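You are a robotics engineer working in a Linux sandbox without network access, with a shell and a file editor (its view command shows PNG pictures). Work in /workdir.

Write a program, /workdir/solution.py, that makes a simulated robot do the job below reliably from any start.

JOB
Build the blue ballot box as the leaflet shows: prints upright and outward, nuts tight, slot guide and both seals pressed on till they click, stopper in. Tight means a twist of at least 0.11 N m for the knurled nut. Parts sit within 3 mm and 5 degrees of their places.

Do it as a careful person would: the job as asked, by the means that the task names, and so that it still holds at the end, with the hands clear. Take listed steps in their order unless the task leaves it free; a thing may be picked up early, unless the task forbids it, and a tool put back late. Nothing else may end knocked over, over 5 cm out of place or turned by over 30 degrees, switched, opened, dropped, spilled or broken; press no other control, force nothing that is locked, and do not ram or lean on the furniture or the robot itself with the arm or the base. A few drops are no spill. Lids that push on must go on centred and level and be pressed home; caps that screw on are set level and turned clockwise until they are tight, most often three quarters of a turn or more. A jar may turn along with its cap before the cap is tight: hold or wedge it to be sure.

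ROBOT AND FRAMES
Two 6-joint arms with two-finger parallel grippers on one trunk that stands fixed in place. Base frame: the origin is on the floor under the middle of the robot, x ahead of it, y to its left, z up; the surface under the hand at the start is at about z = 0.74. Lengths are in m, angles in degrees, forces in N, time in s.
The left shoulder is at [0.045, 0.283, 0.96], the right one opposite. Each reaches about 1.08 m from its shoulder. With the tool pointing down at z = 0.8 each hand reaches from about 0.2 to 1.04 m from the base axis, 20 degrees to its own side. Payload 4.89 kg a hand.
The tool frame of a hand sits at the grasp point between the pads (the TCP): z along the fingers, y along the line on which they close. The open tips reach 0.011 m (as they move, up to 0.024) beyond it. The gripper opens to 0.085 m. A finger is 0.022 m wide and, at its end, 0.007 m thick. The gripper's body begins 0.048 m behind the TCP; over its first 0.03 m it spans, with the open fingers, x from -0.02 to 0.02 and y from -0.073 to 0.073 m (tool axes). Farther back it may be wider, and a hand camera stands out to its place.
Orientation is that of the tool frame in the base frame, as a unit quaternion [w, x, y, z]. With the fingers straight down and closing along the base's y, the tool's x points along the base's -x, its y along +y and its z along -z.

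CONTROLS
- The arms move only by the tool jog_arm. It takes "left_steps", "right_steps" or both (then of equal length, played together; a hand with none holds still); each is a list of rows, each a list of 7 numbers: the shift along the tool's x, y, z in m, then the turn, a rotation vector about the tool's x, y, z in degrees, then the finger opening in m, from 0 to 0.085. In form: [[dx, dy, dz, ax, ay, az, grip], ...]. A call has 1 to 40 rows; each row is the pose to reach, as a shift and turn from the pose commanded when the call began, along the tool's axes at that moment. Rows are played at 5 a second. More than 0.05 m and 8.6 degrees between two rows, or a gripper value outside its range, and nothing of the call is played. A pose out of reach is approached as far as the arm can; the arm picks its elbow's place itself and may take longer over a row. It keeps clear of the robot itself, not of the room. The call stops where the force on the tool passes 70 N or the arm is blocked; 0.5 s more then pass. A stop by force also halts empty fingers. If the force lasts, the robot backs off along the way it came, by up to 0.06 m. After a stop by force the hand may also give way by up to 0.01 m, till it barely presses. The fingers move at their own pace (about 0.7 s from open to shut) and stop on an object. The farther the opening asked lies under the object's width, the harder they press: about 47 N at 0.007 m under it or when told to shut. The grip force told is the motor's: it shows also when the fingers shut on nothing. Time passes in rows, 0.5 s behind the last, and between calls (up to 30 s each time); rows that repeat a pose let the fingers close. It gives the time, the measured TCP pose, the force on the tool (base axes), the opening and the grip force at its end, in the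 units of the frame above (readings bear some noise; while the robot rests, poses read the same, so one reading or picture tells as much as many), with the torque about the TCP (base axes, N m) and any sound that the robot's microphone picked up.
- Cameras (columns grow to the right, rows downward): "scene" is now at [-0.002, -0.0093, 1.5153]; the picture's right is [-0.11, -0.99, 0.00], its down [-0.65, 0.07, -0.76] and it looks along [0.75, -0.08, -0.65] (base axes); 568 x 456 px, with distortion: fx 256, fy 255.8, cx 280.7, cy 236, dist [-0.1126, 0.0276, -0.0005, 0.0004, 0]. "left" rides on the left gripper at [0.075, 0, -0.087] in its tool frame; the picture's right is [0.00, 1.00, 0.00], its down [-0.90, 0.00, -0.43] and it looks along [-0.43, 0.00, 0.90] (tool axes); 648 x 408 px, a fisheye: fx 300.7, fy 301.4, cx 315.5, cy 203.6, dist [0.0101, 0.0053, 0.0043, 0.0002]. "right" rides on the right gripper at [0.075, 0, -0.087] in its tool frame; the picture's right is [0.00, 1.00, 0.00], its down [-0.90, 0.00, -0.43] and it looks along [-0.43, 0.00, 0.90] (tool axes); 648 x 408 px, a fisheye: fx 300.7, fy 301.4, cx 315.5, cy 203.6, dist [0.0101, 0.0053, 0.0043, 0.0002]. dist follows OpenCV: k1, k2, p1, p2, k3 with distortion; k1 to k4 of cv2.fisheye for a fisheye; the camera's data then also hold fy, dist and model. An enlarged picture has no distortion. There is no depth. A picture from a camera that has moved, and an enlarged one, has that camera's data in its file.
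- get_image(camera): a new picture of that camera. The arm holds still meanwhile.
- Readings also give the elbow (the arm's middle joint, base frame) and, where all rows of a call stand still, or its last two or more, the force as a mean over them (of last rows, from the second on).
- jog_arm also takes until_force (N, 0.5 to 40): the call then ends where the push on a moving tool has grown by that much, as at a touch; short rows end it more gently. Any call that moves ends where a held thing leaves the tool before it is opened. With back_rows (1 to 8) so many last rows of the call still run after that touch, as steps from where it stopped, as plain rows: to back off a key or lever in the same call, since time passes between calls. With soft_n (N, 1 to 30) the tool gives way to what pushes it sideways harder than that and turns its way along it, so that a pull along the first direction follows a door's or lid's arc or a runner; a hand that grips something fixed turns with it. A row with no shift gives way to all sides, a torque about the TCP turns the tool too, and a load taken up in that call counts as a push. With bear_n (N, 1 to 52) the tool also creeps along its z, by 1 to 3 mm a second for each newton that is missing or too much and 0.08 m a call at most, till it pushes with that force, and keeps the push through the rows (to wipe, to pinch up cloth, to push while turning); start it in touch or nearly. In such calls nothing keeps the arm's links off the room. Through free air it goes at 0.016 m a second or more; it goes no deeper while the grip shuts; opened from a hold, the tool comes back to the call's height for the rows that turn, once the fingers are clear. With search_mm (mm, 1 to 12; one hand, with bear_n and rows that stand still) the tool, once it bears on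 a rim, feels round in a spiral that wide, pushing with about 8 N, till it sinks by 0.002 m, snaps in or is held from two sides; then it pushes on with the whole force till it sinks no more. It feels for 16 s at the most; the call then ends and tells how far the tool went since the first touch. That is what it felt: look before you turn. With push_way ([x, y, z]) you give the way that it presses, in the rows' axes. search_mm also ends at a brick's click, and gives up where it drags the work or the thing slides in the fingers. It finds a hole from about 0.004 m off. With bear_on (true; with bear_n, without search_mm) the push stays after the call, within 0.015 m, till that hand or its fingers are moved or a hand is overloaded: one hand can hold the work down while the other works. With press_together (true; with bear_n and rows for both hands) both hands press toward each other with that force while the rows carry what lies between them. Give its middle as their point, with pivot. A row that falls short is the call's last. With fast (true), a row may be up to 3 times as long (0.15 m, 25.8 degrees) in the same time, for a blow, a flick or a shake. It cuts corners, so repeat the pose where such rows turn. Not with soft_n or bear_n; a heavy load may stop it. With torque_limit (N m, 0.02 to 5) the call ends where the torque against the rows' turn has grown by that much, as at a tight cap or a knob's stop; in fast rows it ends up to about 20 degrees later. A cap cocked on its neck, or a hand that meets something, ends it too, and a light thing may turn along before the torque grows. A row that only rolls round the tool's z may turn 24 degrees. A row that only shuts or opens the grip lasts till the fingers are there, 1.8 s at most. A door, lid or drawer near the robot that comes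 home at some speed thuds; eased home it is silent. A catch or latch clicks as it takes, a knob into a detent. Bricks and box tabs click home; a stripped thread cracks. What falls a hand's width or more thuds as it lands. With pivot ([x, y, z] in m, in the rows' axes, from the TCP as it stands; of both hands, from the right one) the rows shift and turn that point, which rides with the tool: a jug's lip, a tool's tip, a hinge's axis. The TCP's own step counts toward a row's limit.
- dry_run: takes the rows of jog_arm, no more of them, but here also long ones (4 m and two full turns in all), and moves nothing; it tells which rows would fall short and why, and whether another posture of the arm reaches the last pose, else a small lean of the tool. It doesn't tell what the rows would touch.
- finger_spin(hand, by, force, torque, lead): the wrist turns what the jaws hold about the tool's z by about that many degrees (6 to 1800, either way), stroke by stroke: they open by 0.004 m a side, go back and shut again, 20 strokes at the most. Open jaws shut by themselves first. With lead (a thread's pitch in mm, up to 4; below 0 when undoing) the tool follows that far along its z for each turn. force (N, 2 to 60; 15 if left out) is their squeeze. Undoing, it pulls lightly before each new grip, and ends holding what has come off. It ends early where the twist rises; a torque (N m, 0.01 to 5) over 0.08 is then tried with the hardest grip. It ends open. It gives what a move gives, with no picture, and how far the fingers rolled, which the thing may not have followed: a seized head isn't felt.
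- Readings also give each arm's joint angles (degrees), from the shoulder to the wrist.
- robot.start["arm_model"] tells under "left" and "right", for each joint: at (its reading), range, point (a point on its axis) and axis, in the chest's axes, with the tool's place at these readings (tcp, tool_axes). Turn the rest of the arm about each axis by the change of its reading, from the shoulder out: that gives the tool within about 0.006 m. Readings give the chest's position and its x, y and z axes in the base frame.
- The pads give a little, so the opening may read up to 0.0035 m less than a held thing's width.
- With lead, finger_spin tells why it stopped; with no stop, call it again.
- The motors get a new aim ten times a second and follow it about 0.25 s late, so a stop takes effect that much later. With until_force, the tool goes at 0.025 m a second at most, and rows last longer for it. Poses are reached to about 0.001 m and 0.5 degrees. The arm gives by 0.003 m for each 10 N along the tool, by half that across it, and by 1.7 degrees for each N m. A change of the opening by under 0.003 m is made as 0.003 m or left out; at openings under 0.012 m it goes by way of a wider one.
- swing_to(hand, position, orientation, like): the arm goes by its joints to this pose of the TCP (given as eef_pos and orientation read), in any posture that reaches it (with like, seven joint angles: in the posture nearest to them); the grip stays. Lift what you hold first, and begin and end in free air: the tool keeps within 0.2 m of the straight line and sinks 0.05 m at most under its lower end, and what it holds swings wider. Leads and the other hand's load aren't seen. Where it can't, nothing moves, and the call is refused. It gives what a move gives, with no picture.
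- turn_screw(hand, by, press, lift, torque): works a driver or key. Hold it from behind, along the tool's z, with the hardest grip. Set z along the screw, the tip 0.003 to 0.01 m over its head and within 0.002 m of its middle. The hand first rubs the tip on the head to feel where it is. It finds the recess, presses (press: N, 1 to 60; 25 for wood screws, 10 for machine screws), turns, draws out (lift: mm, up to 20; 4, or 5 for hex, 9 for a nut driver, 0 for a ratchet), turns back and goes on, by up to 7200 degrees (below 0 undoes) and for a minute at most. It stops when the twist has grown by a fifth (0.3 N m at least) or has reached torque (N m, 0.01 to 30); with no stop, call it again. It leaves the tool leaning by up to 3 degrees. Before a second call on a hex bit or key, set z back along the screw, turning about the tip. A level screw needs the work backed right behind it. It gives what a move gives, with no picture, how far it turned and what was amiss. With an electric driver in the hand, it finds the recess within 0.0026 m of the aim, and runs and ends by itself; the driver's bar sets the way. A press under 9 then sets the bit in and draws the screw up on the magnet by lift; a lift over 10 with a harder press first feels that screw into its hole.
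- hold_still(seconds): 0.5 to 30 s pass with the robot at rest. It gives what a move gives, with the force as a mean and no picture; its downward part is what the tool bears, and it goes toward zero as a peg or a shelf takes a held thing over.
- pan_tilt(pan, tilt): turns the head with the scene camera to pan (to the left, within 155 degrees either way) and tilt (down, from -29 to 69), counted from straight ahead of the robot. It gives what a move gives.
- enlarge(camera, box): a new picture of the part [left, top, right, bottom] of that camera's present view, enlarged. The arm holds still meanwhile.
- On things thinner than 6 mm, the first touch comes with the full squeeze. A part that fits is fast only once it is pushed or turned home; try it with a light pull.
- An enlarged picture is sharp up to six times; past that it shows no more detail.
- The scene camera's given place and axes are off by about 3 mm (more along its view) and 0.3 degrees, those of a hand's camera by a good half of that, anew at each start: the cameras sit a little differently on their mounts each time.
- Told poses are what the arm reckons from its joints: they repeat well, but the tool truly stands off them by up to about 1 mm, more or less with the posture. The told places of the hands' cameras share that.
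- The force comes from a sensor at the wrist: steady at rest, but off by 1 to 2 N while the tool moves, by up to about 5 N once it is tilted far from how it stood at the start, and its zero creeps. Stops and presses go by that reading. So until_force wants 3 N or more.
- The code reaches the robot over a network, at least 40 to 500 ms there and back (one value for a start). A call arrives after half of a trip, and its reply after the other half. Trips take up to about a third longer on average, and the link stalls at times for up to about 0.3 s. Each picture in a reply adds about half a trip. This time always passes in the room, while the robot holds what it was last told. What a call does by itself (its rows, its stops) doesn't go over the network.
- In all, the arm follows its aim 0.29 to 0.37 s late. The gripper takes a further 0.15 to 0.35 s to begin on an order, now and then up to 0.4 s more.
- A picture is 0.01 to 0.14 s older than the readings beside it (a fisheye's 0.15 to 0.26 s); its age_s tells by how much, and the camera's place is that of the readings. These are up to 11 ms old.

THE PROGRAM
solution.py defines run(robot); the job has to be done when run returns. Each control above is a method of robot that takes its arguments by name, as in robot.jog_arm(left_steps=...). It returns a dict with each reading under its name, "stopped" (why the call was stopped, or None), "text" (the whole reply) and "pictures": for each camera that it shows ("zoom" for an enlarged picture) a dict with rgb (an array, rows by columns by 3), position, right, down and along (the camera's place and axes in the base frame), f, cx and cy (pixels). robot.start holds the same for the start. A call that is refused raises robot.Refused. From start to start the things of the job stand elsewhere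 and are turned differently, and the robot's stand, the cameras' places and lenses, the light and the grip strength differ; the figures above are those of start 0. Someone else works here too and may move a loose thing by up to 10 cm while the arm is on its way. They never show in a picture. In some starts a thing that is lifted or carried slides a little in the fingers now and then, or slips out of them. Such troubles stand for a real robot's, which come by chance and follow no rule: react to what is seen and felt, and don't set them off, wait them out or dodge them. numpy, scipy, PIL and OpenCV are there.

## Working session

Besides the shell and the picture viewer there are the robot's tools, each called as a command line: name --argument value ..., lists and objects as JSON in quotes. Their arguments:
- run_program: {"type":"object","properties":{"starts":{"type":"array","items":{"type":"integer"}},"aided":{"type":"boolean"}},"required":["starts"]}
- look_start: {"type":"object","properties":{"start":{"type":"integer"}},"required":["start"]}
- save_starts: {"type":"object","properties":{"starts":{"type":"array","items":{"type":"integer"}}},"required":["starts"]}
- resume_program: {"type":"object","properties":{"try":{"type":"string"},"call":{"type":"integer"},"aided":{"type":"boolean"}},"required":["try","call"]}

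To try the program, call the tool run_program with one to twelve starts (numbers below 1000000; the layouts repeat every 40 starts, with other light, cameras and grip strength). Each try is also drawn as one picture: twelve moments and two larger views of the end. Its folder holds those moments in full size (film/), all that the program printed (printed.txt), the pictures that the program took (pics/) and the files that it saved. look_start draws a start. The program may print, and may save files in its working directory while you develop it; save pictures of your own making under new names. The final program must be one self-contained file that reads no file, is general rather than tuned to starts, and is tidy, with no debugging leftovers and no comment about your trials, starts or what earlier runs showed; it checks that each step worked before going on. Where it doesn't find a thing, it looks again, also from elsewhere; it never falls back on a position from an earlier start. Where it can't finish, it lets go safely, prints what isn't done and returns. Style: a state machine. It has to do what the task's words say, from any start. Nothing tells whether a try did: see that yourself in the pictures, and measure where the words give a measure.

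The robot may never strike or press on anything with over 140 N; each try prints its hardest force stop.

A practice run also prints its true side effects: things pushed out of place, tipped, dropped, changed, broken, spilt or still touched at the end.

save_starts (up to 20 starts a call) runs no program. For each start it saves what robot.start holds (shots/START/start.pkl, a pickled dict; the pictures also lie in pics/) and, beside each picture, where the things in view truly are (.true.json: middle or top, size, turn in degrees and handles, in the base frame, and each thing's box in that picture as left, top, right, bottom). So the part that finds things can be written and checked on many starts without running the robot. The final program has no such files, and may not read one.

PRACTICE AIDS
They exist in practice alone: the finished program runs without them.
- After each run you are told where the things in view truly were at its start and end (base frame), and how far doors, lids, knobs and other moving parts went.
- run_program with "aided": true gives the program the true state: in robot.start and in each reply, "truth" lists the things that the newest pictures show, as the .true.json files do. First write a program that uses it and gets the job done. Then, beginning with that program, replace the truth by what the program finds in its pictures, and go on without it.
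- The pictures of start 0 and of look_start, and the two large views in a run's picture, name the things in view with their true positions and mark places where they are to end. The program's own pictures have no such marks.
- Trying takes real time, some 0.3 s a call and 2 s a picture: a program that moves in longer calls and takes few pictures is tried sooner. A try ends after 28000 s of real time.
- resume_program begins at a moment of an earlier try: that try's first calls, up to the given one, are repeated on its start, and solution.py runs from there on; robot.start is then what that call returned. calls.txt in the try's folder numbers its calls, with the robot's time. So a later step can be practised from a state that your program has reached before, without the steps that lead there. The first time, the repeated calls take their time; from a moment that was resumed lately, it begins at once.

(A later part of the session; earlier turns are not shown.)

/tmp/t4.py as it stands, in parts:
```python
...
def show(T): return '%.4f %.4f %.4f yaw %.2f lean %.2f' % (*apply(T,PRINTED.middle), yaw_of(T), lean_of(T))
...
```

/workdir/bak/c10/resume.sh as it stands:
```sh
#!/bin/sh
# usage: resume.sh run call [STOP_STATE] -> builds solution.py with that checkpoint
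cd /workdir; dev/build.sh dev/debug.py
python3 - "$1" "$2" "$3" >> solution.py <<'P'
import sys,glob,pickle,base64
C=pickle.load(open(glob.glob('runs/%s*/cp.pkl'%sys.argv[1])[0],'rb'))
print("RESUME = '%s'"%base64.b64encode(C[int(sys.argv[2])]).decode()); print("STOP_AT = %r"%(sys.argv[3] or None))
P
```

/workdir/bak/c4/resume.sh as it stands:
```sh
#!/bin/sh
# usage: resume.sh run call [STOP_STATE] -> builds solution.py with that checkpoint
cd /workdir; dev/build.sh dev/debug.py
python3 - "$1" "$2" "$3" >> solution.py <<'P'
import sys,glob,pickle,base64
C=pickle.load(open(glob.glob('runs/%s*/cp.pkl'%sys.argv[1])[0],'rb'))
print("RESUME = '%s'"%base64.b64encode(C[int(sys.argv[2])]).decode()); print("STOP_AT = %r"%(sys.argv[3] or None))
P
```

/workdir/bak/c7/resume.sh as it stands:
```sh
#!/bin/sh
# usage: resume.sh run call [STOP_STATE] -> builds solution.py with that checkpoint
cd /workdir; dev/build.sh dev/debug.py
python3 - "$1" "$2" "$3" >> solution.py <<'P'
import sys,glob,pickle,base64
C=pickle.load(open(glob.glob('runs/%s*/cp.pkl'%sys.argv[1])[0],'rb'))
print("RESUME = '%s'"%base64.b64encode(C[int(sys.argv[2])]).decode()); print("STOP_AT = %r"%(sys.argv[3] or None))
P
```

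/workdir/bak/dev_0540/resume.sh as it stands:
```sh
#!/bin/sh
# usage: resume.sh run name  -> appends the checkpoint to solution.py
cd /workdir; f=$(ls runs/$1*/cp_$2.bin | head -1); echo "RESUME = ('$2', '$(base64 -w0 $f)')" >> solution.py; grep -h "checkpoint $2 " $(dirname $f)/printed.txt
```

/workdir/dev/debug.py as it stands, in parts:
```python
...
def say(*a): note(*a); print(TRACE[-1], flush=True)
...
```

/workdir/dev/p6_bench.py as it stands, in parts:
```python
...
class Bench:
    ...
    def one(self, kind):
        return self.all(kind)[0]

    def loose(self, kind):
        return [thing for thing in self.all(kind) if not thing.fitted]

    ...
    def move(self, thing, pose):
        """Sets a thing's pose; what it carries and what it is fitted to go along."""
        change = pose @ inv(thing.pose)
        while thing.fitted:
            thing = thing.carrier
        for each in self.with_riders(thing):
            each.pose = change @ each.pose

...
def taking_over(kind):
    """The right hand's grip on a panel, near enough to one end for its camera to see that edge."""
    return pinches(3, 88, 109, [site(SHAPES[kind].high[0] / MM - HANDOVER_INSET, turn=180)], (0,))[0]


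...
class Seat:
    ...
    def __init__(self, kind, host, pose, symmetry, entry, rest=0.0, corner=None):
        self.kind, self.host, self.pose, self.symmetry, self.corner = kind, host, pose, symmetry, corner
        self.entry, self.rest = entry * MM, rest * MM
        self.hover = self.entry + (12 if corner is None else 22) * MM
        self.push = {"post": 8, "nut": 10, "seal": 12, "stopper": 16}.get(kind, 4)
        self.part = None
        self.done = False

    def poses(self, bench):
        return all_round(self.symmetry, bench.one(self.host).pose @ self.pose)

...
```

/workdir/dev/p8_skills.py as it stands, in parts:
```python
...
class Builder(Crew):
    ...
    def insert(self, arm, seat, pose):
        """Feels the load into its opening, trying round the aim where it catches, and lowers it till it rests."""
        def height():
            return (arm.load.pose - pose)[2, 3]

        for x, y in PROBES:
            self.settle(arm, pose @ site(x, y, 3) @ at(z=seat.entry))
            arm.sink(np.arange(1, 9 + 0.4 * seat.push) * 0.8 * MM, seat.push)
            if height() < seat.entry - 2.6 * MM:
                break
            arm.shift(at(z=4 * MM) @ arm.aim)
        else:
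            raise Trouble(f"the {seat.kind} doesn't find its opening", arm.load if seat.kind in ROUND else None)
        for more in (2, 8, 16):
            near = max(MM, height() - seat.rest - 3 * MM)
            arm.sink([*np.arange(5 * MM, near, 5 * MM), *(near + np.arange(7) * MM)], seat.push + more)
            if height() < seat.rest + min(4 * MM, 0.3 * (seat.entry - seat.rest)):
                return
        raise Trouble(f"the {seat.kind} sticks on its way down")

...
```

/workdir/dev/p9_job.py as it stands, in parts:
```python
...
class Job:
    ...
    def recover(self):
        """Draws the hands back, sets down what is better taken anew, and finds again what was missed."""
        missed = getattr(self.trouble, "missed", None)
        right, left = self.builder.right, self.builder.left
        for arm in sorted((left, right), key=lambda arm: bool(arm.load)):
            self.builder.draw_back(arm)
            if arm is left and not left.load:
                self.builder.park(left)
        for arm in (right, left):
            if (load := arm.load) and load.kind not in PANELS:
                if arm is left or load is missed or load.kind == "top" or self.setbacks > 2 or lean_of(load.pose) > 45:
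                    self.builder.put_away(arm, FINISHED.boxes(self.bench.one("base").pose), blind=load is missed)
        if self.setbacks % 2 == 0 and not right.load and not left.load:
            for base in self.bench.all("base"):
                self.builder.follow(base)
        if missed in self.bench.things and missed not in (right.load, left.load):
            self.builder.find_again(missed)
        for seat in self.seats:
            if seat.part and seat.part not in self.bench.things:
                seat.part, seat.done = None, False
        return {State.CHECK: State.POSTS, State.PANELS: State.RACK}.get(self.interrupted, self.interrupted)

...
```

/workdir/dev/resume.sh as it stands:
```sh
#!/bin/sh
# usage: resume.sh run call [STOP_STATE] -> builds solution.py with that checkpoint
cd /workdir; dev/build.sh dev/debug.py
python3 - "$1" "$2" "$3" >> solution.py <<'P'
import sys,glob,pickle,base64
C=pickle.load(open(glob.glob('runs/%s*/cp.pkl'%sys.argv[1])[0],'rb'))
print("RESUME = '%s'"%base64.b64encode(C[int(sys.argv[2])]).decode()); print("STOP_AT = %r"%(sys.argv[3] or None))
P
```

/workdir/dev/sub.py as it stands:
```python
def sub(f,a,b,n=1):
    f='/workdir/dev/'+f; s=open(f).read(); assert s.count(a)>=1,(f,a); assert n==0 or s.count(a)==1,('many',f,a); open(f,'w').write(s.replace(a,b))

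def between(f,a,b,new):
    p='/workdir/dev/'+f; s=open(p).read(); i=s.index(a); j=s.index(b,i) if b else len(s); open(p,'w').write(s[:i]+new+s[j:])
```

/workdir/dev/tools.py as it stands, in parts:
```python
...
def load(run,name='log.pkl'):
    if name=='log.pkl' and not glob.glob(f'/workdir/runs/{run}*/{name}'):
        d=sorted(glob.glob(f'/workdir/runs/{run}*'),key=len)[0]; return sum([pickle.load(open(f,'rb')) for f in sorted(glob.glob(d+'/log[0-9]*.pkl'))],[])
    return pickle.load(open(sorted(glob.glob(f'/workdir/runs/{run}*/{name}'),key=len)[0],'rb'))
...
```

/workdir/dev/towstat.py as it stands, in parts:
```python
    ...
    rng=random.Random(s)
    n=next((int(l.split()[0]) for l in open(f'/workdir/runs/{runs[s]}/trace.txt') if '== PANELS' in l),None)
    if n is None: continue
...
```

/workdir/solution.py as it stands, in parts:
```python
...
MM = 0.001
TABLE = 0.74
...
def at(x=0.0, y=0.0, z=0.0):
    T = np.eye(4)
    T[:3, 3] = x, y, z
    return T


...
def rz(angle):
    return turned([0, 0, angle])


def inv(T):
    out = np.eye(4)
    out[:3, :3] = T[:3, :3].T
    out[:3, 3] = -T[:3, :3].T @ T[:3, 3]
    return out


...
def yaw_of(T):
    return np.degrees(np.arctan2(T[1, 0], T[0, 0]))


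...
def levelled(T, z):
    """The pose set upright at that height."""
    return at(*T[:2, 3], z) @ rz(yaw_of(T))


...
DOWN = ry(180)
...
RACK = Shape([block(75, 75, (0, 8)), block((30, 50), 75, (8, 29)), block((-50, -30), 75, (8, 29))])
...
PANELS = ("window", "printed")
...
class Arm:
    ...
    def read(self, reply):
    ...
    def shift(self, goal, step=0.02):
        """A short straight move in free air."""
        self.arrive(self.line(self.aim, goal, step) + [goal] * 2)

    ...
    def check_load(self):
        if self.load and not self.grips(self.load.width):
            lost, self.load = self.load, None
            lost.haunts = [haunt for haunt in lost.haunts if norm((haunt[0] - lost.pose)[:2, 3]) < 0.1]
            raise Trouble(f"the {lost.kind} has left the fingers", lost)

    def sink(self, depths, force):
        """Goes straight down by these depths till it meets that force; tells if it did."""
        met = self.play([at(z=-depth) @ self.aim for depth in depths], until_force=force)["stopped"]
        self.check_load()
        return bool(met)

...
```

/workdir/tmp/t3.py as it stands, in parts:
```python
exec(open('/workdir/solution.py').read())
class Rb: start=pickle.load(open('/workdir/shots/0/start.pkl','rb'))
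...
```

View /workdir/runs/058_start6053/film.png

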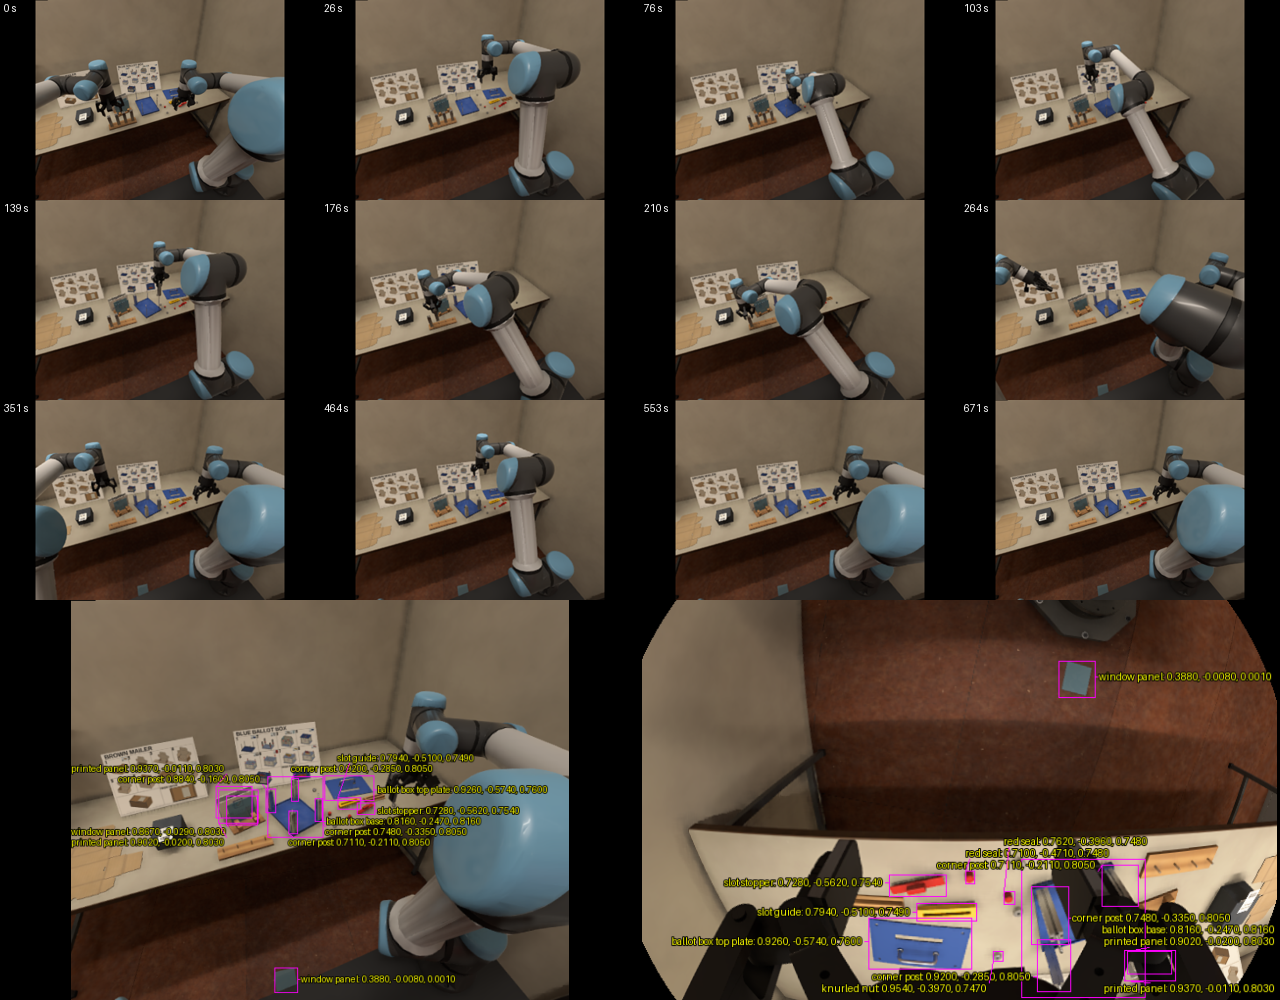

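```bash
cd /workdir; grep -E "is to be seen" /tmp/alltroubles.txt | sort -u
```

```text
022_start39 SURVEY: no rack is to be seen
023_start40 POSTS: no post is to be seen
023_start40 RECOVER: no post is to be seen
024_start90 RECOVER: no stopper is to be seen
024_start90 STOPPER: no stopper is to be seen
024_start92 POSTS: no post is to be seen
024_start93 RECOVER: no seal is to be seen
024_start93 SEALS: no seal is to be seen
026_start100 RECOVER: no nut is to be seen
027_start140 RECOVER: no printed is to be seen
027_start141 RECOVER: no post is to be seen
027_start142 RECOVER: no seal is to be seen
027_start158 RECOVER: no post is to be seen
032_start1015 RECOVER: no printed is to be seen
032_start1022 PANELS: no printed is to be seen
035_start3011 RECOVER: no nut is to be seen
036_start3016 RECOVER: no nut is to be seen
036_start3022 NUTS: no nut is to be seen
042_start4024 RECOVER: no seal is to be seen
044_start5024 RECOVER: no printed is to be seen
044_start5030 RECOVER: no window is to be seen
049_start5001 RECOVER: no post is to be seen
049_start5007 RECOVER: no nut is to be seen
049_start5022 RECOVER: no seal is to be seen
049_start5025 RECOVER: no seal is to be seen
049_start5031 RECOVER: no nut is to be seen
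058_start6053 RECOVER: no window is to be seen
```

```bash
cd /workdir && cat > /tmp/sl.py <<'E'
import glob,re,os
for f in sorted(glob.glob('runs/0[2-5]*/trace.txt')):
    d=os.path.dirname(f); src=open(d+'/solution.py').read()
    forced='WANT' in src
    L=open(f).read().splitlines()
    done='built' in open(d+'/printed.txt').read()
    for i,l in enumerate(L):
        if 'TROUBLE' in l and 'has left' in l and ('window' in l or 'printed' in l):
            nxt=next((x for x in L[i+1:] if 'hunt ->' in x or ('TROUBLE' in x) or '== RACK' in x or '== PANELS' in x),'')
            print(d[5:], 'F' if forced else ' ', 'built' if done else 'NO', l.split('TROUBLE')[1].split()[1], '|', l.split('|')[1].replace('check_load < arrive < ','')[:50], '=>', nxt[11:90])
E
python3 /tmp/sl.py
```

```text
023_start48   NO printed |  shift < pick < pass_panel < fit < fit_next < step =>  == PANELS wall 656 cpu 82
023_start66   NO window |  shift < pick < pass_panel < fit < fit_next < step =>  == PANELS wall 790 cpu 113
024_start81   built printed |  shift < pick < pass_panel < fetch < fit < fit_nex =>  == PANELS wall 990 cpu 104
024_start83   built window |  shift < pick < pass_panel < fetch < fit < fit_nex =>  == PANELS wall 589 cpu 75
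024_start98   NO window |  travel < go < pass_panel < fetch < fit < fit_next =>  == PANELS wall 766 cpu 97Traceback (most recent call last):
  File "/tmp/sl.py", line 10, in <module>
    print(d[5:], 'F' if forced else ' ', 'built' if done else 'NO', l.split('TROUBLE')[1].split()[1], '|', l.split('|')[1].replace('check_load < arrive < ','')[:50], '=>', nxt[11:90])
                                                                                                           ~~~~~~~~~~~~^^^
IndexError: list index out of range
```

```bash
cd /workdir && cat > /tmp/sl.py <<'E'
import glob,re,os
for f in sorted(glob.glob('runs/0[2-5]*/trace.txt')):
    d=os.path.dirname(f); src=open(d+'/solution.py').read()
    forced='WANT' in src
    L=open(f).read().splitlines()
    done='built' in open(d+'/printed.txt').read()
    for i,l in enumerate(L):
        if 'TROUBLE' in l and '|' in l and 'has left' in l and ('window' in l or 'printed' in l):
            nxt=next((x for x in L[i+1:] if 'hunt ->' in x or ('TROUBLE' in x) or '== RACK' in x or '== PANELS' in x),'')
            print(d[5:], 'F' if forced else ' ', 'built' if done else 'NO', l.split('TROUBLE')[1].split()[1], '|', l.split('|')[1].replace('check_load < arrive < ','')[:28], '=>', nxt[11:70])
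E
python3 /tmp/sl.py | tail -n +6; for r in 6056 6063; do grep -n "" runs/058_start$r/printed.txt; done
```

```text
026_start104   NO window |  travel < _dropping_travel < =>    hunt -> 1.0807 0.2740 0.7160 yaw 89.22 lean 21.75
027_start140   NO printed |  shift < lift < pick < _arme =>  TROUBLE no printed is to be seen | hunt < find_again < rec
027_start143   NO window |  travel < _dropping_travel < =>    hunt -> 0.7878 -0.1145 0.7527 yaw -37.64 lean 86.60
030_start143   NO window |  shift < draw_back < recover =>    hunt -> 0.7607 -0.1985 0.7507 yaw 169.24 lean 6.97
032_start1015   NO printed |  check_load < _dropping_trav =>    hunt -> 0.8816 -0.2803 0.7425 yaw -1.62 lean 90.19
032_start1015   NO printed |  travel < _dropping_travel < =>  TROUBLE no printed is to be seen | hunt < find_again < rec
032_start1016   NO printed |  check_load < _dropping_trav =>    hunt -> 0.9951 -0.4778 0.7380 yaw -157.31 lean 90.18
032_start1017   NO printed |  check_load < _dropping_trav =>    hunt -> 0.9834 -0.3762 0.7331 yaw 92.61 lean 86.05
032_start1019   NO printed |  check_load < _dropping_trav =>    hunt -> 0.9423 -0.3781 0.7412 yaw -93.73 lean 87.11
032_start1020   NO window |  check_load < _dropping_trav =>    hunt -> 0.6935 0.0102 0.7562 yaw -90.84 lean 10.82
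032_start1021   NO window |  shift < lift < pick < _arme =>    hunt -> 0.8513 0.1557 0.7479 yaw 97.03 lean 8.21
032_start1021   NO window |  check_load < _dropping_trav =>    hunt -> 0.7929 -0.3158 0.7457 yaw 61.63 lean 89.99
032_start1022   NO printed |  check_load < _dropping_trav =>    hunt -> 0.9456 -0.3920 0.7415 yaw 84.03 lean 89.89
032_start1023   NO window |  check_load < _dropping_trav =>    hunt -> 0.8391 0.1098 0.7869 yaw 93.94 lean 108.95
032_start1025   NO printed |  check_load < _dropping_trav =>    hunt -> 0.9350 -0.6122 0.7371 yaw 163.73 lean 87.50
032_start1026   NO window |  check_load < _dropping_trav =>    hunt -> 0.7078 0.1142 0.7522 yaw -147.34 lean 94.85
034_start2018   built printed |  travel < go < present < pas =>    hunt -> 0.8533 0.1683 0.7733 yaw -74.98 lean 90.20
035_start3004   built window |  travel < go < present < pas =>    hunt -> 0.7298 0.0950 0.7631 yaw 159.18 lean 90.09
035_start3005   built window |  shift < lift < pick < take_ =>  == RACK wall 454 cpu 66
035_start3009   built window |  shift < lift < pick < take_ =>  == RACK wall 584 cpu 94
042_start4027   NO window |  travel < go < present < pas =>    hunt -> 0.7255 0.1697 0.7421 yaw 86.40 lean 69.14
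042_start4030   built printed |  shift < lift < pick < take_ =>  == RACK wall 1054 cpu 154
044_start5000   NO window |  check_load < _dropping_trav =>    hunt -> 0.7742 0.1813 0.7563 yaw -157.41 lean 87.20
044_start5003   NO window |  shift < lift < pick < _arme =>  == RACK wall 670 cpu 84
044_start5003   NO printed |  check_load < _dropping_trav =>    hunt -> 0.7511 0.1061 0.7472 yaw -90.20 lean 74.97
044_start5006   NO printed |  check_load < _dropping_trav =>    hunt -> 0.6849 0.0953 0.7596 yaw -82.74 lean 89.97
044_start5009   NO window |  check_load < _dropping_trav =>    hunt -> 0.7643 0.0738 0.7750 yaw 59.68 lean 102.86
044_start5012   NO window |  check_load < _dropping_trav =>    hunt -> 0.7720 0.0583 0.7650 yaw 107.89 lean 92.88
044_start5015   NO printed |  check_load < _dropping_trav =>    hunt -> 0.7635 0.1097 0.7420 yaw -84.51 lean 72.15
044_start5018   NO window |  check_load < _dropping_trav =>    hunt -> 0.6592 0.2765 0.7422 yaw 10.11 lean 89.91
044_start5021   NO window |  check_load < _dropping_trav =>    hunt -> 0.8004 0.1045 0.7425 yaw -92.79 lean 69.25
044_start5021   NO window |  travel < _dropping_travel < =>    hunt -> 0.8340 0.0604 0.7679 yaw -69.70 lean 93.84
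044_start5024   NO printed |  check_load < _dropping_trav =>    hunt -> 0.7873 0.1319 0.7384 yaw -85.02 lean 0.36
044_start5027   NO window |  travel < _dropping_travel < =>    hunt -> 0.7884 0.1735 0.7443 yaw -121.44 lean 86.43
044_start5030   NO window |  check_load < _dropping_trav =>  TROUBLE no window is to be seen | hunt < find_again < reco
044_start5033   NO printed |  check_load < _dropping_trav =>    hunt -> 0.8765 0.1673 0.7731 yaw -84.36 lean 101.84
046_start5027   NO printed |  shift < lift < pick < take_ =>  == RACK wall 906 cpu 120
046_start5027   NO printed |  shift < lift < pick < take_ =>  == RACK wall 1055 cpu 197
049_start5025   NO printed |  travel < _dropping_travel < =>    hunt -> 0.8313 0.0892 0.7621 yaw -113.56 lean 90.32
1:PANELS: the window has left the fingers
2:The ballot box is built.
1:PANELS: the window has left the fingers
2:NUTS: the fingers missed the nut
3:The ballot box is built.
```

```bash
cd /workdir && cat > /tmp/ed.py <<'E'
exec(open('/workdir/dev/sub.py').read())
sub('p6_bench.py', '''        self.push = {"post": 8, "nut": 10, "seal": 12, "stopper": 16}.get(kind, 4)
''', '''        self.push = {"post": 8, "nut": 10, "seal": 12, "stopper": 16}.get(kind, 4)
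        self.bevel = (7 if kind in PANELS else 2.6) * MM
''')
sub('p8_skills.py', '''        """Feels the load into its opening, trying round the aim where it catches, and lowers it till it rests."""''',
'''        """Feels the load into its opening past its bevel, trying round the aim where it catches; then lowers it home."""''')
sub('p8_skills.py', '''            arm.sink(np.arange(1, 9 + 0.4 * seat.push) * 0.8 * MM, seat.push)
            if height() < seat.entry - 2.6 * MM:
                break
            arm.shift(at(z=4 * MM) @ arm.aim)
''', '''            arm.sink(np.arange(0.8, seat.bevel / MM + 4.5 + 0.32 * seat.push, 0.8) * MM, seat.push)
            if height() < seat.entry - seat.bevel:
                break
            arm.shift(at(z=seat.bevel + 1.4 * MM) @ arm.aim)
''')
sub('p9_job.py', '''            if (load := arm.load) and load.kind not in PANELS:
''', '''            if (load := arm.load) and (load.kind not in PANELS or load is missed and self.setbacks > 2):
''')
E
python3 /tmp/ed.py && dev/resume.sh 059_start6055 185 TOP && cat >> solution.py <<'E'
_restore = restore
def restore(job, blob, spy):
    _restore(job, blob, spy)
    b = job.builder; seat = next(s for s in job.seats if s.kind == 'printed' and not s.done)
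    for a in (b.right, b.left): a.read(spy.r.start); a.aim = a.pose
    b.left.grip = b.left.gap
    base = job.bench.one('base'); job.bench.move(base, at(-0.001, -0.011) @ base.pose)
    panel = job.bench.loose('printed')[0]; arm = b.right
    arm.grip, arm.load, panel.carrier, panel.width, panel.source = 0.0, panel, None, 3 * MM, panel.pose
    arm.hold = inv(taking_over('printed').pose); panel.pose = arm.pose @ arm.hold
    pose = levelled(panel.pose, seat.poses(job.bench)[0][2, 3])
    say('panel', show(panel.pose), 'seat', show(seat.poses(job.bench)[0]))
    first = [pose]; _align = b.align
    b.align = lambda arm, seat: first.pop() if first else _align(arm, seat)
E
grep -n "^PANEL_HIGH\|PANEL_HIGH =" dev/p2_shapes.py; grep -n "def panel" -A8 dev/p2_shapes.py
```

```text
22:def panel(half):
23-    rim = [(half - 2.6, 0), (half, 2.6), (half, PANEL_HIGH - 2.6), (half - 2.6, PANEL_HIGH)]
24-    return Shape([Solid(np.array([(i * x, y, z) for x, z in rim for i in (-1, 1) for y in (-1.5, 1.5)]) * MM)])
25-
26-
27-def handle():
28-    bar = apply(at(0, 14 * MM, 34.8 * MM) @ ry(90), lathe([(4.5, -32), (4.5, 32)], sides=16).points)
29-    return [Solid(bar)] + [lathe([(4.5, PLATE), (4.5, 30)], x, 14, sides=16) for x in (-40, 40)]
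30-
```

resume_program --try "058_start6055" --call 222

```text
start 6055: the program ran to its end; ended at 503 s after 15 calls; force stops 0; side effects: none; picture: runs/061_start6055/film.png
truly, at the start (base frame, m): ballot box base middle [0.834, -0.135, 0.816], turned 110.0 degrees; corner post middle [0.653, 0.208, 0.805], turned -84.0 degrees; corner post middle [0.658, 0.152, 0.805], turned -84.0 degrees; corner post middle [0.664, 0.097, 0.805], turned -84.0 degrees; corner post middle [0.669, 0.041, 0.805], turned -84.0 degrees; window panel middle [0.829, 0.127, 0.803], turned -87.0 degrees; window panel middle [0.865, 0.129, 0.803], turned -87.0 degrees; printed panel middle [0.901, 0.131, 0.803], turned -87.0 degrees; printed panel middle [0.937, 0.133, 0.803], turned -87.0 degrees; ballot box top plate middle [0.88, -0.386, 0.76], turned -92.0 degrees; slot stopper middle [0.788, -0.526, 0.757], turned -174.0 degrees; slot guide middle [0.691, -0.363, 0.749], turned 20.0 degrees; knurled nut middle [0.666, -0.168, 0.747], turned -60.0 degrees; red seal middle [0.703, -0.569, 0.748], turned -164.0 degrees; knurled nut middle [0.652, -0.108, 0.747], turned 127.0 degrees; red seal middle [0.671, -0.298, 0.748], turned 11.0 degrees
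truly, at the end (base frame, m): ballot box base middle [0.81, -0.146, 0.816], turned 111.0 degrees; corner post middle [0.839, -0.039, 0.805], turned -70.0 degrees; corner post middle [0.781, -0.253, 0.805], turned -67.0 degrees; corner post middle [0.903, -0.207, 0.805], turned -69.0 degrees; corner post middle [0.718, -0.085, 0.805], turned -72.0 degrees; window panel middle [0.779, -0.061, 0.805], turned -159.0 degrees; window panel middle [0.843, -0.23, 0.805], turned -160.0 degrees; printed panel middle [0.87, -0.122, 0.805], turned 111.0 degrees; printed panel middle [0.748, -0.169, 0.805], turned -69.0 degrees; ballot box top plate middle [0.88, -0.386, 0.76], turned -92.0 degrees; slot stopper middle [0.788, -0.526, 0.757], turned -174.0 degrees; slot guide middle [0.691, -0.363, 0.749], turned 20.0 degrees; knurled nut middle [0.666, -0.168, 0.747], turned -60.0 degrees; red seal middle [0.703, -0.569, 0.748], turned -164.0 degrees; knurled nut middle [0.652, -0.108, 0.747], turned 127.0 degrees; red seal middle [0.671, -0.298, 0.748], turned 11.0 degrees
 185    0.0 panel 0.7480 -0.1680 0.8642 yaw -69.06 lean 0.34 seat 0.7493 -0.1682 0.7500 yaw -69.44 lean 0.00
 200  503.2 end wall 47 cpu 0
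```

```bash
cd /workdir && cat runs/061_start6055/trace.txt; cp solution.py /tmp/t061.py; cp bak/clean_c16.py solution.py
```

```text
 185    0.0 panel 0.7480 -0.1680 0.8642 yaw -69.06 lean 0.34 seat 0.7493 -0.1682 0.7500 yaw -69.44 lean 0.00
 185    0.0 == PANELS wall 0 cpu 0
 187  480.1   settle -> [-0.1 -0.2 -0.2] [ 0.  -0.2  0. ]
 188  483.0      ! right row 12 (right hand): touch [-0.3 -0.3  0.9] z 0.9700 gap 0.0027
 194  489.6   settle -> [-0.5  0.4 -0.2] [-0.1 -0.1  0. ]
 197  500.1      ! right row 6 (right hand): touch [-0.5  0.2  0.9] z 0.8637 gap 0.0027
 197  500.1   insert -> [ 0.6 -1.5  1. ] [-0.  -0.  -0.2]
 200  503.2    see v0 printed [] [ 0.  -0.3 -0.1] [-0.2 -0.2 -0.2]
 200  503.2 == RACK wall 47 cpu 0
 200  503.2 == PANELS wall 47 cpu 0
 200  503.2 end wall 47 cpu 0
```

```bash
cd /workdir && dev/resume.sh 059_start6055 185 TOP && cat >> solution.py <<'E'
_restore = restore
def restore(job, blob, spy):
    _restore(job, blob, spy)
    b = job.builder; seat = next(s for s in job.seats if s.kind == 'printed' and not s.done)
    for a in (b.right, b.left): a.read(spy.r.start); a.aim = a.pose
    b.left.grip = b.left.gap
    base = job.bench.one('base'); job.bench.move(base, at(0.807, -0.144, TABLE) @ rz(yaw_of(base.pose) - 1.4))
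    panel = job.bench.loose('printed')[0]; arm = b.right
    arm.grip, arm.load, panel.carrier, panel.width, panel.source = 0.0, panel, None, 3 * MM, panel.pose
    panel.pose = at(z=seat.hover) @ seat.poses(job.bench)[0]; arm.hold = inv(arm.pose) @ panel.pose
    job.setbacks = 3
    say('hand', show(arm.pose @ DOWN))
E
```

```text
(no output)
```

resume_program --try "058_start6055" --call 254

```text
start 6055: the program ran to its end; ended at 1610 s after 316 calls; force stops 0; side effects: bu panel3 is still touched; picture: runs/062_start6055/film.png
truly, at the start (base frame, m): ballot box base middle [0.834, -0.135, 0.816], turned 110.0 degrees; corner post middle [0.653, 0.208, 0.805], turned -84.0 degrees; corner post middle [0.658, 0.152, 0.805], turned -84.0 degrees; corner post middle [0.664, 0.097, 0.805], turned -84.0 degrees; corner post middle [0.669, 0.041, 0.805], turned -84.0 degrees; window panel middle [0.829, 0.127, 0.803], turned -87.0 degrees; window panel middle [0.865, 0.129, 0.803], turned -87.0 degrees; printed panel middle [0.901, 0.131, 0.803], turned -87.0 degrees; printed panel middle [0.937, 0.133, 0.803], turned -87.0 degrees; ballot box top plate middle [0.88, -0.386, 0.76], turned -92.0 degrees; slot stopper middle [0.788, -0.526, 0.757], turned -174.0 degrees; slot guide middle [0.691, -0.363, 0.749], turned 20.0 degrees; knurled nut middle [0.666, -0.168, 0.747], turned -60.0 degrees; red seal middle [0.703, -0.569, 0.748], turned -164.0 degrees; knurled nut middle [0.652, -0.108, 0.747], turned 127.0 degrees; red seal middle [0.671, -0.298, 0.748], turned 11.0 degrees
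truly, at the end (base frame, m): ballot box base middle [0.807, -0.144, 0.816], turned 109.0 degrees; corner post middle [0.839, -0.037, 0.805], turned -71.0 degrees; corner post middle [0.776, -0.249, 0.805], turned -76.0 degrees; corner post middle [0.899, -0.208, 0.805], turned -70.0 degrees; corner post middle [0.717, -0.08, 0.805], turned -71.0 degrees; window panel middle [0.778, -0.058, 0.805], turned -160.0 degrees; window panel middle [0.838, -0.229, 0.805], turned -161.0 degrees; printed panel middle [0.868, -0.122, 0.805], turned 109.0 degrees; printed panel middle [0.617, -0.527, 0.875], turned -161.0 degrees; ballot box top plate middle [0.88, -0.386, 0.76], turned -92.0 degrees; slot stopper middle [0.797, -0.523, 0.757], turned -176.0 degrees; slot guide middle [0.691, -0.363, 0.749], turned 20.0 degrees; knurled nut middle [0.666, -0.168, 0.747], turned -60.0 degrees; red seal middle [0.927, -0.56, 0.748], turned -120.0 degrees; knurled nut middle [0.652, -0.108, 0.747], turned 127.0 degrees; red seal middle [0.671, -0.298, 0.748], turned 11.0 degrees
 185    0.0 hand 0.7527 -0.1820 0.9816 yaw 109.61 lean 28.77
PANELS: the printed can't be made out in the fingers
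PANELS: the left hand can't get at the printed panel
PANELS: the left hand can't get at the printed panel
PANELS: the left hand has no free way
RECOVER: the left hand can't get there
the right hand has no free way
the left hand can't get there
the left hand has no free way
the left hand has no free way
Not done: 1 x printed, 1 x top, 4 x nut, 2 x seal, 1 x guide, 1 x stopper
 501 1609.6 end wall 1309 cpu 522
```

```bash
cd /workdir && cp solution.py /tmp/t062.py; cp bak/clean_c16.py solution.py; grep -v "   see \|fallen\|inspect" runs/062_start6055/trace.txt | cut -c1-190
```

```text
 185    0.0 hand 0.7527 -0.1820 0.9816 yaw 109.61 lean 28.77
 185    0.0 == PANELS wall 119 cpu 0
 191  551.7 TROUBLE the printed can't be made out in the fingers | measure_load < side_look < align < fit < fit_next < step
 191  551.7 == RECOVER wall 142 cpu 6
 194  562.1   set_down 0.8135 -0.7592 0.7750 yaw 173.04 lean 47.93
 202  583.0   find_again printed
 202  583.0   hunt printed [ 0.8135 -0.7592]
 210  643.0   hunt -> 0.8525 -0.7597 0.7410 yaw -143.72 lean 90.32
 210  643.0 == RACK wall 269 cpu 71
 210  643.0 == PANELS wall 269 cpu 71
 211  663.3   tow 0.8525 -0.7597 0.7410 yaw -143.72 lean 90.32
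 211  663.3   put_aside seal 0.7025 -0.5690 0.7402 yaw 90.07 lean 0.01
 211  663.3   stand_by right seal at 0.7025 -0.5690 0.7402 yaw 90.07 lean 0.01 tilt 0 spare 14
 216  704.5   pinch -> gap 0.0156
 217  706.2   set_down 0.9263 -0.5600 0.7400 yaw 135.07 lean 0.00
 221  712.7      ! right row 8 (right hand): touch [-0.3  0.1  2.1] z 0.7675 gap 0.0156
 225  721.6   tow 0.8525 -0.7597 0.7410 yaw -143.72 lean 90.32
 228  761.3      ! right row 14 (right hand): touch [-0.2  0.9  2. ] z 0.7651 gap 0.0405
 246  818.8   tow 0.6636 -0.6135 0.7410 yaw -148.46 lean 89.89
 249  829.9      ! right row 16 (right hand): touch [0.1 0.4 1.6] z 0.7650 gap 0.0405
 262  869.1   tow 0.6101 -0.5194 0.7410 yaw -149.71 lean 90.25
 265  880.1      ! right row 15 (right hand): touch [0.1 0.5 2.1] z 0.7653 gap 0.0405
 278  920.4   tow 0.6653 -0.6141 0.7415 yaw -150.67 lean 90.18
 281  931.4      ! right row 15 (right hand): touch [0.1 0.8 1.8] z 0.7652 gap 0.0401
 294  969.6   tow 0.6668 -0.6147 0.7411 yaw -151.44 lean 90.11
 297  980.0      ! right row 15 (right hand): touch [-0.7  0.5  2.3] z 0.7652 gap 0.0394
 310 1018.8   tow 0.6377 -0.6157 0.7408 yaw -155.84 lean 89.81
 313 1029.9      ! right row 15 (right hand): touch [-0.1  0.8  2.1] z 0.7651 gap 0.0401
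 327 1069.4   tow 0.6377 -0.6053 0.7418 yaw -158.43 lean 90.12
 330 1079.3      ! right row 15 (right hand): touch [-0.1  0.7  2. ] z 0.7651 gap 0.0405
 342 1100.2 TROUBLE the left hand can't get at the printed panel | take_up < pass_panel < fetch < fit < fit_next < step
 342 1100.2 == RECOVER wall 829 cpu 350
 342 1100.2 == RACK wall 829 cpu 350
 342 1100.2 == PANELS wall 829 cpu 350
 343 1116.5   tow 0.6359 -0.6056 0.7417 yaw -161.79 lean 90.14
 346 1126.5      ! right row 15 (right hand): touch [-0.2  0.4  1.7] z 0.7653 gap 0.0405
 358 1163.0   tow 0.6364 -0.6056 0.7418 yaw -162.77 lean 90.27
 361 1172.8      ! right row 14 (right hand): touch [-0.1 -0.2  1.7] z 0.7652 gap 0.0405
 374 1210.7   tow 0.6361 -0.5958 0.7420 yaw -164.96 lean 90.27
 377 1220.1      ! right row 15 (right hand): touch [-0.4  0.   2.3] z 0.7651 gap 0.0394
 390 1257.0   tow 0.6361 -0.5959 0.7421 yaw -165.40 lean 90.37
 393 1266.5      ! right row 16 (right hand): touch [0.1 0.4 2.1] z 0.7654 gap 0.0401
 406 1302.8   tow 0.6358 -0.5965 0.7417 yaw -165.52 lean 90.28
 409 1312.1      ! right row 15 (right hand): touch [0.  0.9 2.6] z 0.7653 gap 0.0401
 423 1349.3   tow 0.6117 -0.4915 0.7417 yaw -166.61 lean 90.28
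 426 1358.7      ! right row 15 (right hand): touch [0.1 0.8 2.1] z 0.7652 gap 0.0405
 439 1396.0   tow 0.6351 -0.5966 0.7420 yaw 11.77 lean 90.25
 442 1405.5      ! right row 16 (right hand): touch [-0.2  0.6  2.7] z 0.7654 gap 0.0394
 455 1443.3   tow 0.6128 -0.4903 0.7415 yaw -168.37 lean 90.23
 458 1452.7      ! right row 15 (right hand): touch [-0.1  1.   2.1] z 0.7652 gap 0.0401
 470 1473.1 TROUBLE the left hand can't get at the printed panel | take_up < pass_panel < fetch < fit < fit_next < step
 470 1473.1 == RECOVER wall 1166 cpu 466
 472 1490.9 == RACK wall 1215 cpu 505
 472 1490.9 == PANELS wall 1215 cpu 505
 473 1525.6   tow 0.6340 -0.5963 0.7418 yaw 9.20 lean 90.15
 476 1534.8      ! right row 15 (right hand): touch [-0.2  0.4  2.4] z 0.7652 gap 0.0405
 489 1572.5   stand_by left printed at 0.6446 -0.5961 0.7416 yaw -171.06 lean 90.09 tilt 45 spare 14
 496 1592.0   pinch -> gap 0.0099
 499 1605.2 TROUBLE the left hand has no free way | go < present < pass_panel < fetch < fit < fit_next < step
 499 1605.2 == RECOVER wall 1304 cpu 521
 500 1608.7 TROUBLE the left hand can't get there | play < arrive < shift < draw_back < recover < step
 500 1608.7 == GIVE_UP wall 1308 cpu 521
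 501 1609.6   set_down 0.6442 -0.5964 0.7417 yaw -171.23 lean 90.03
 501 1609.6 end wall 1309 cpu 522
```

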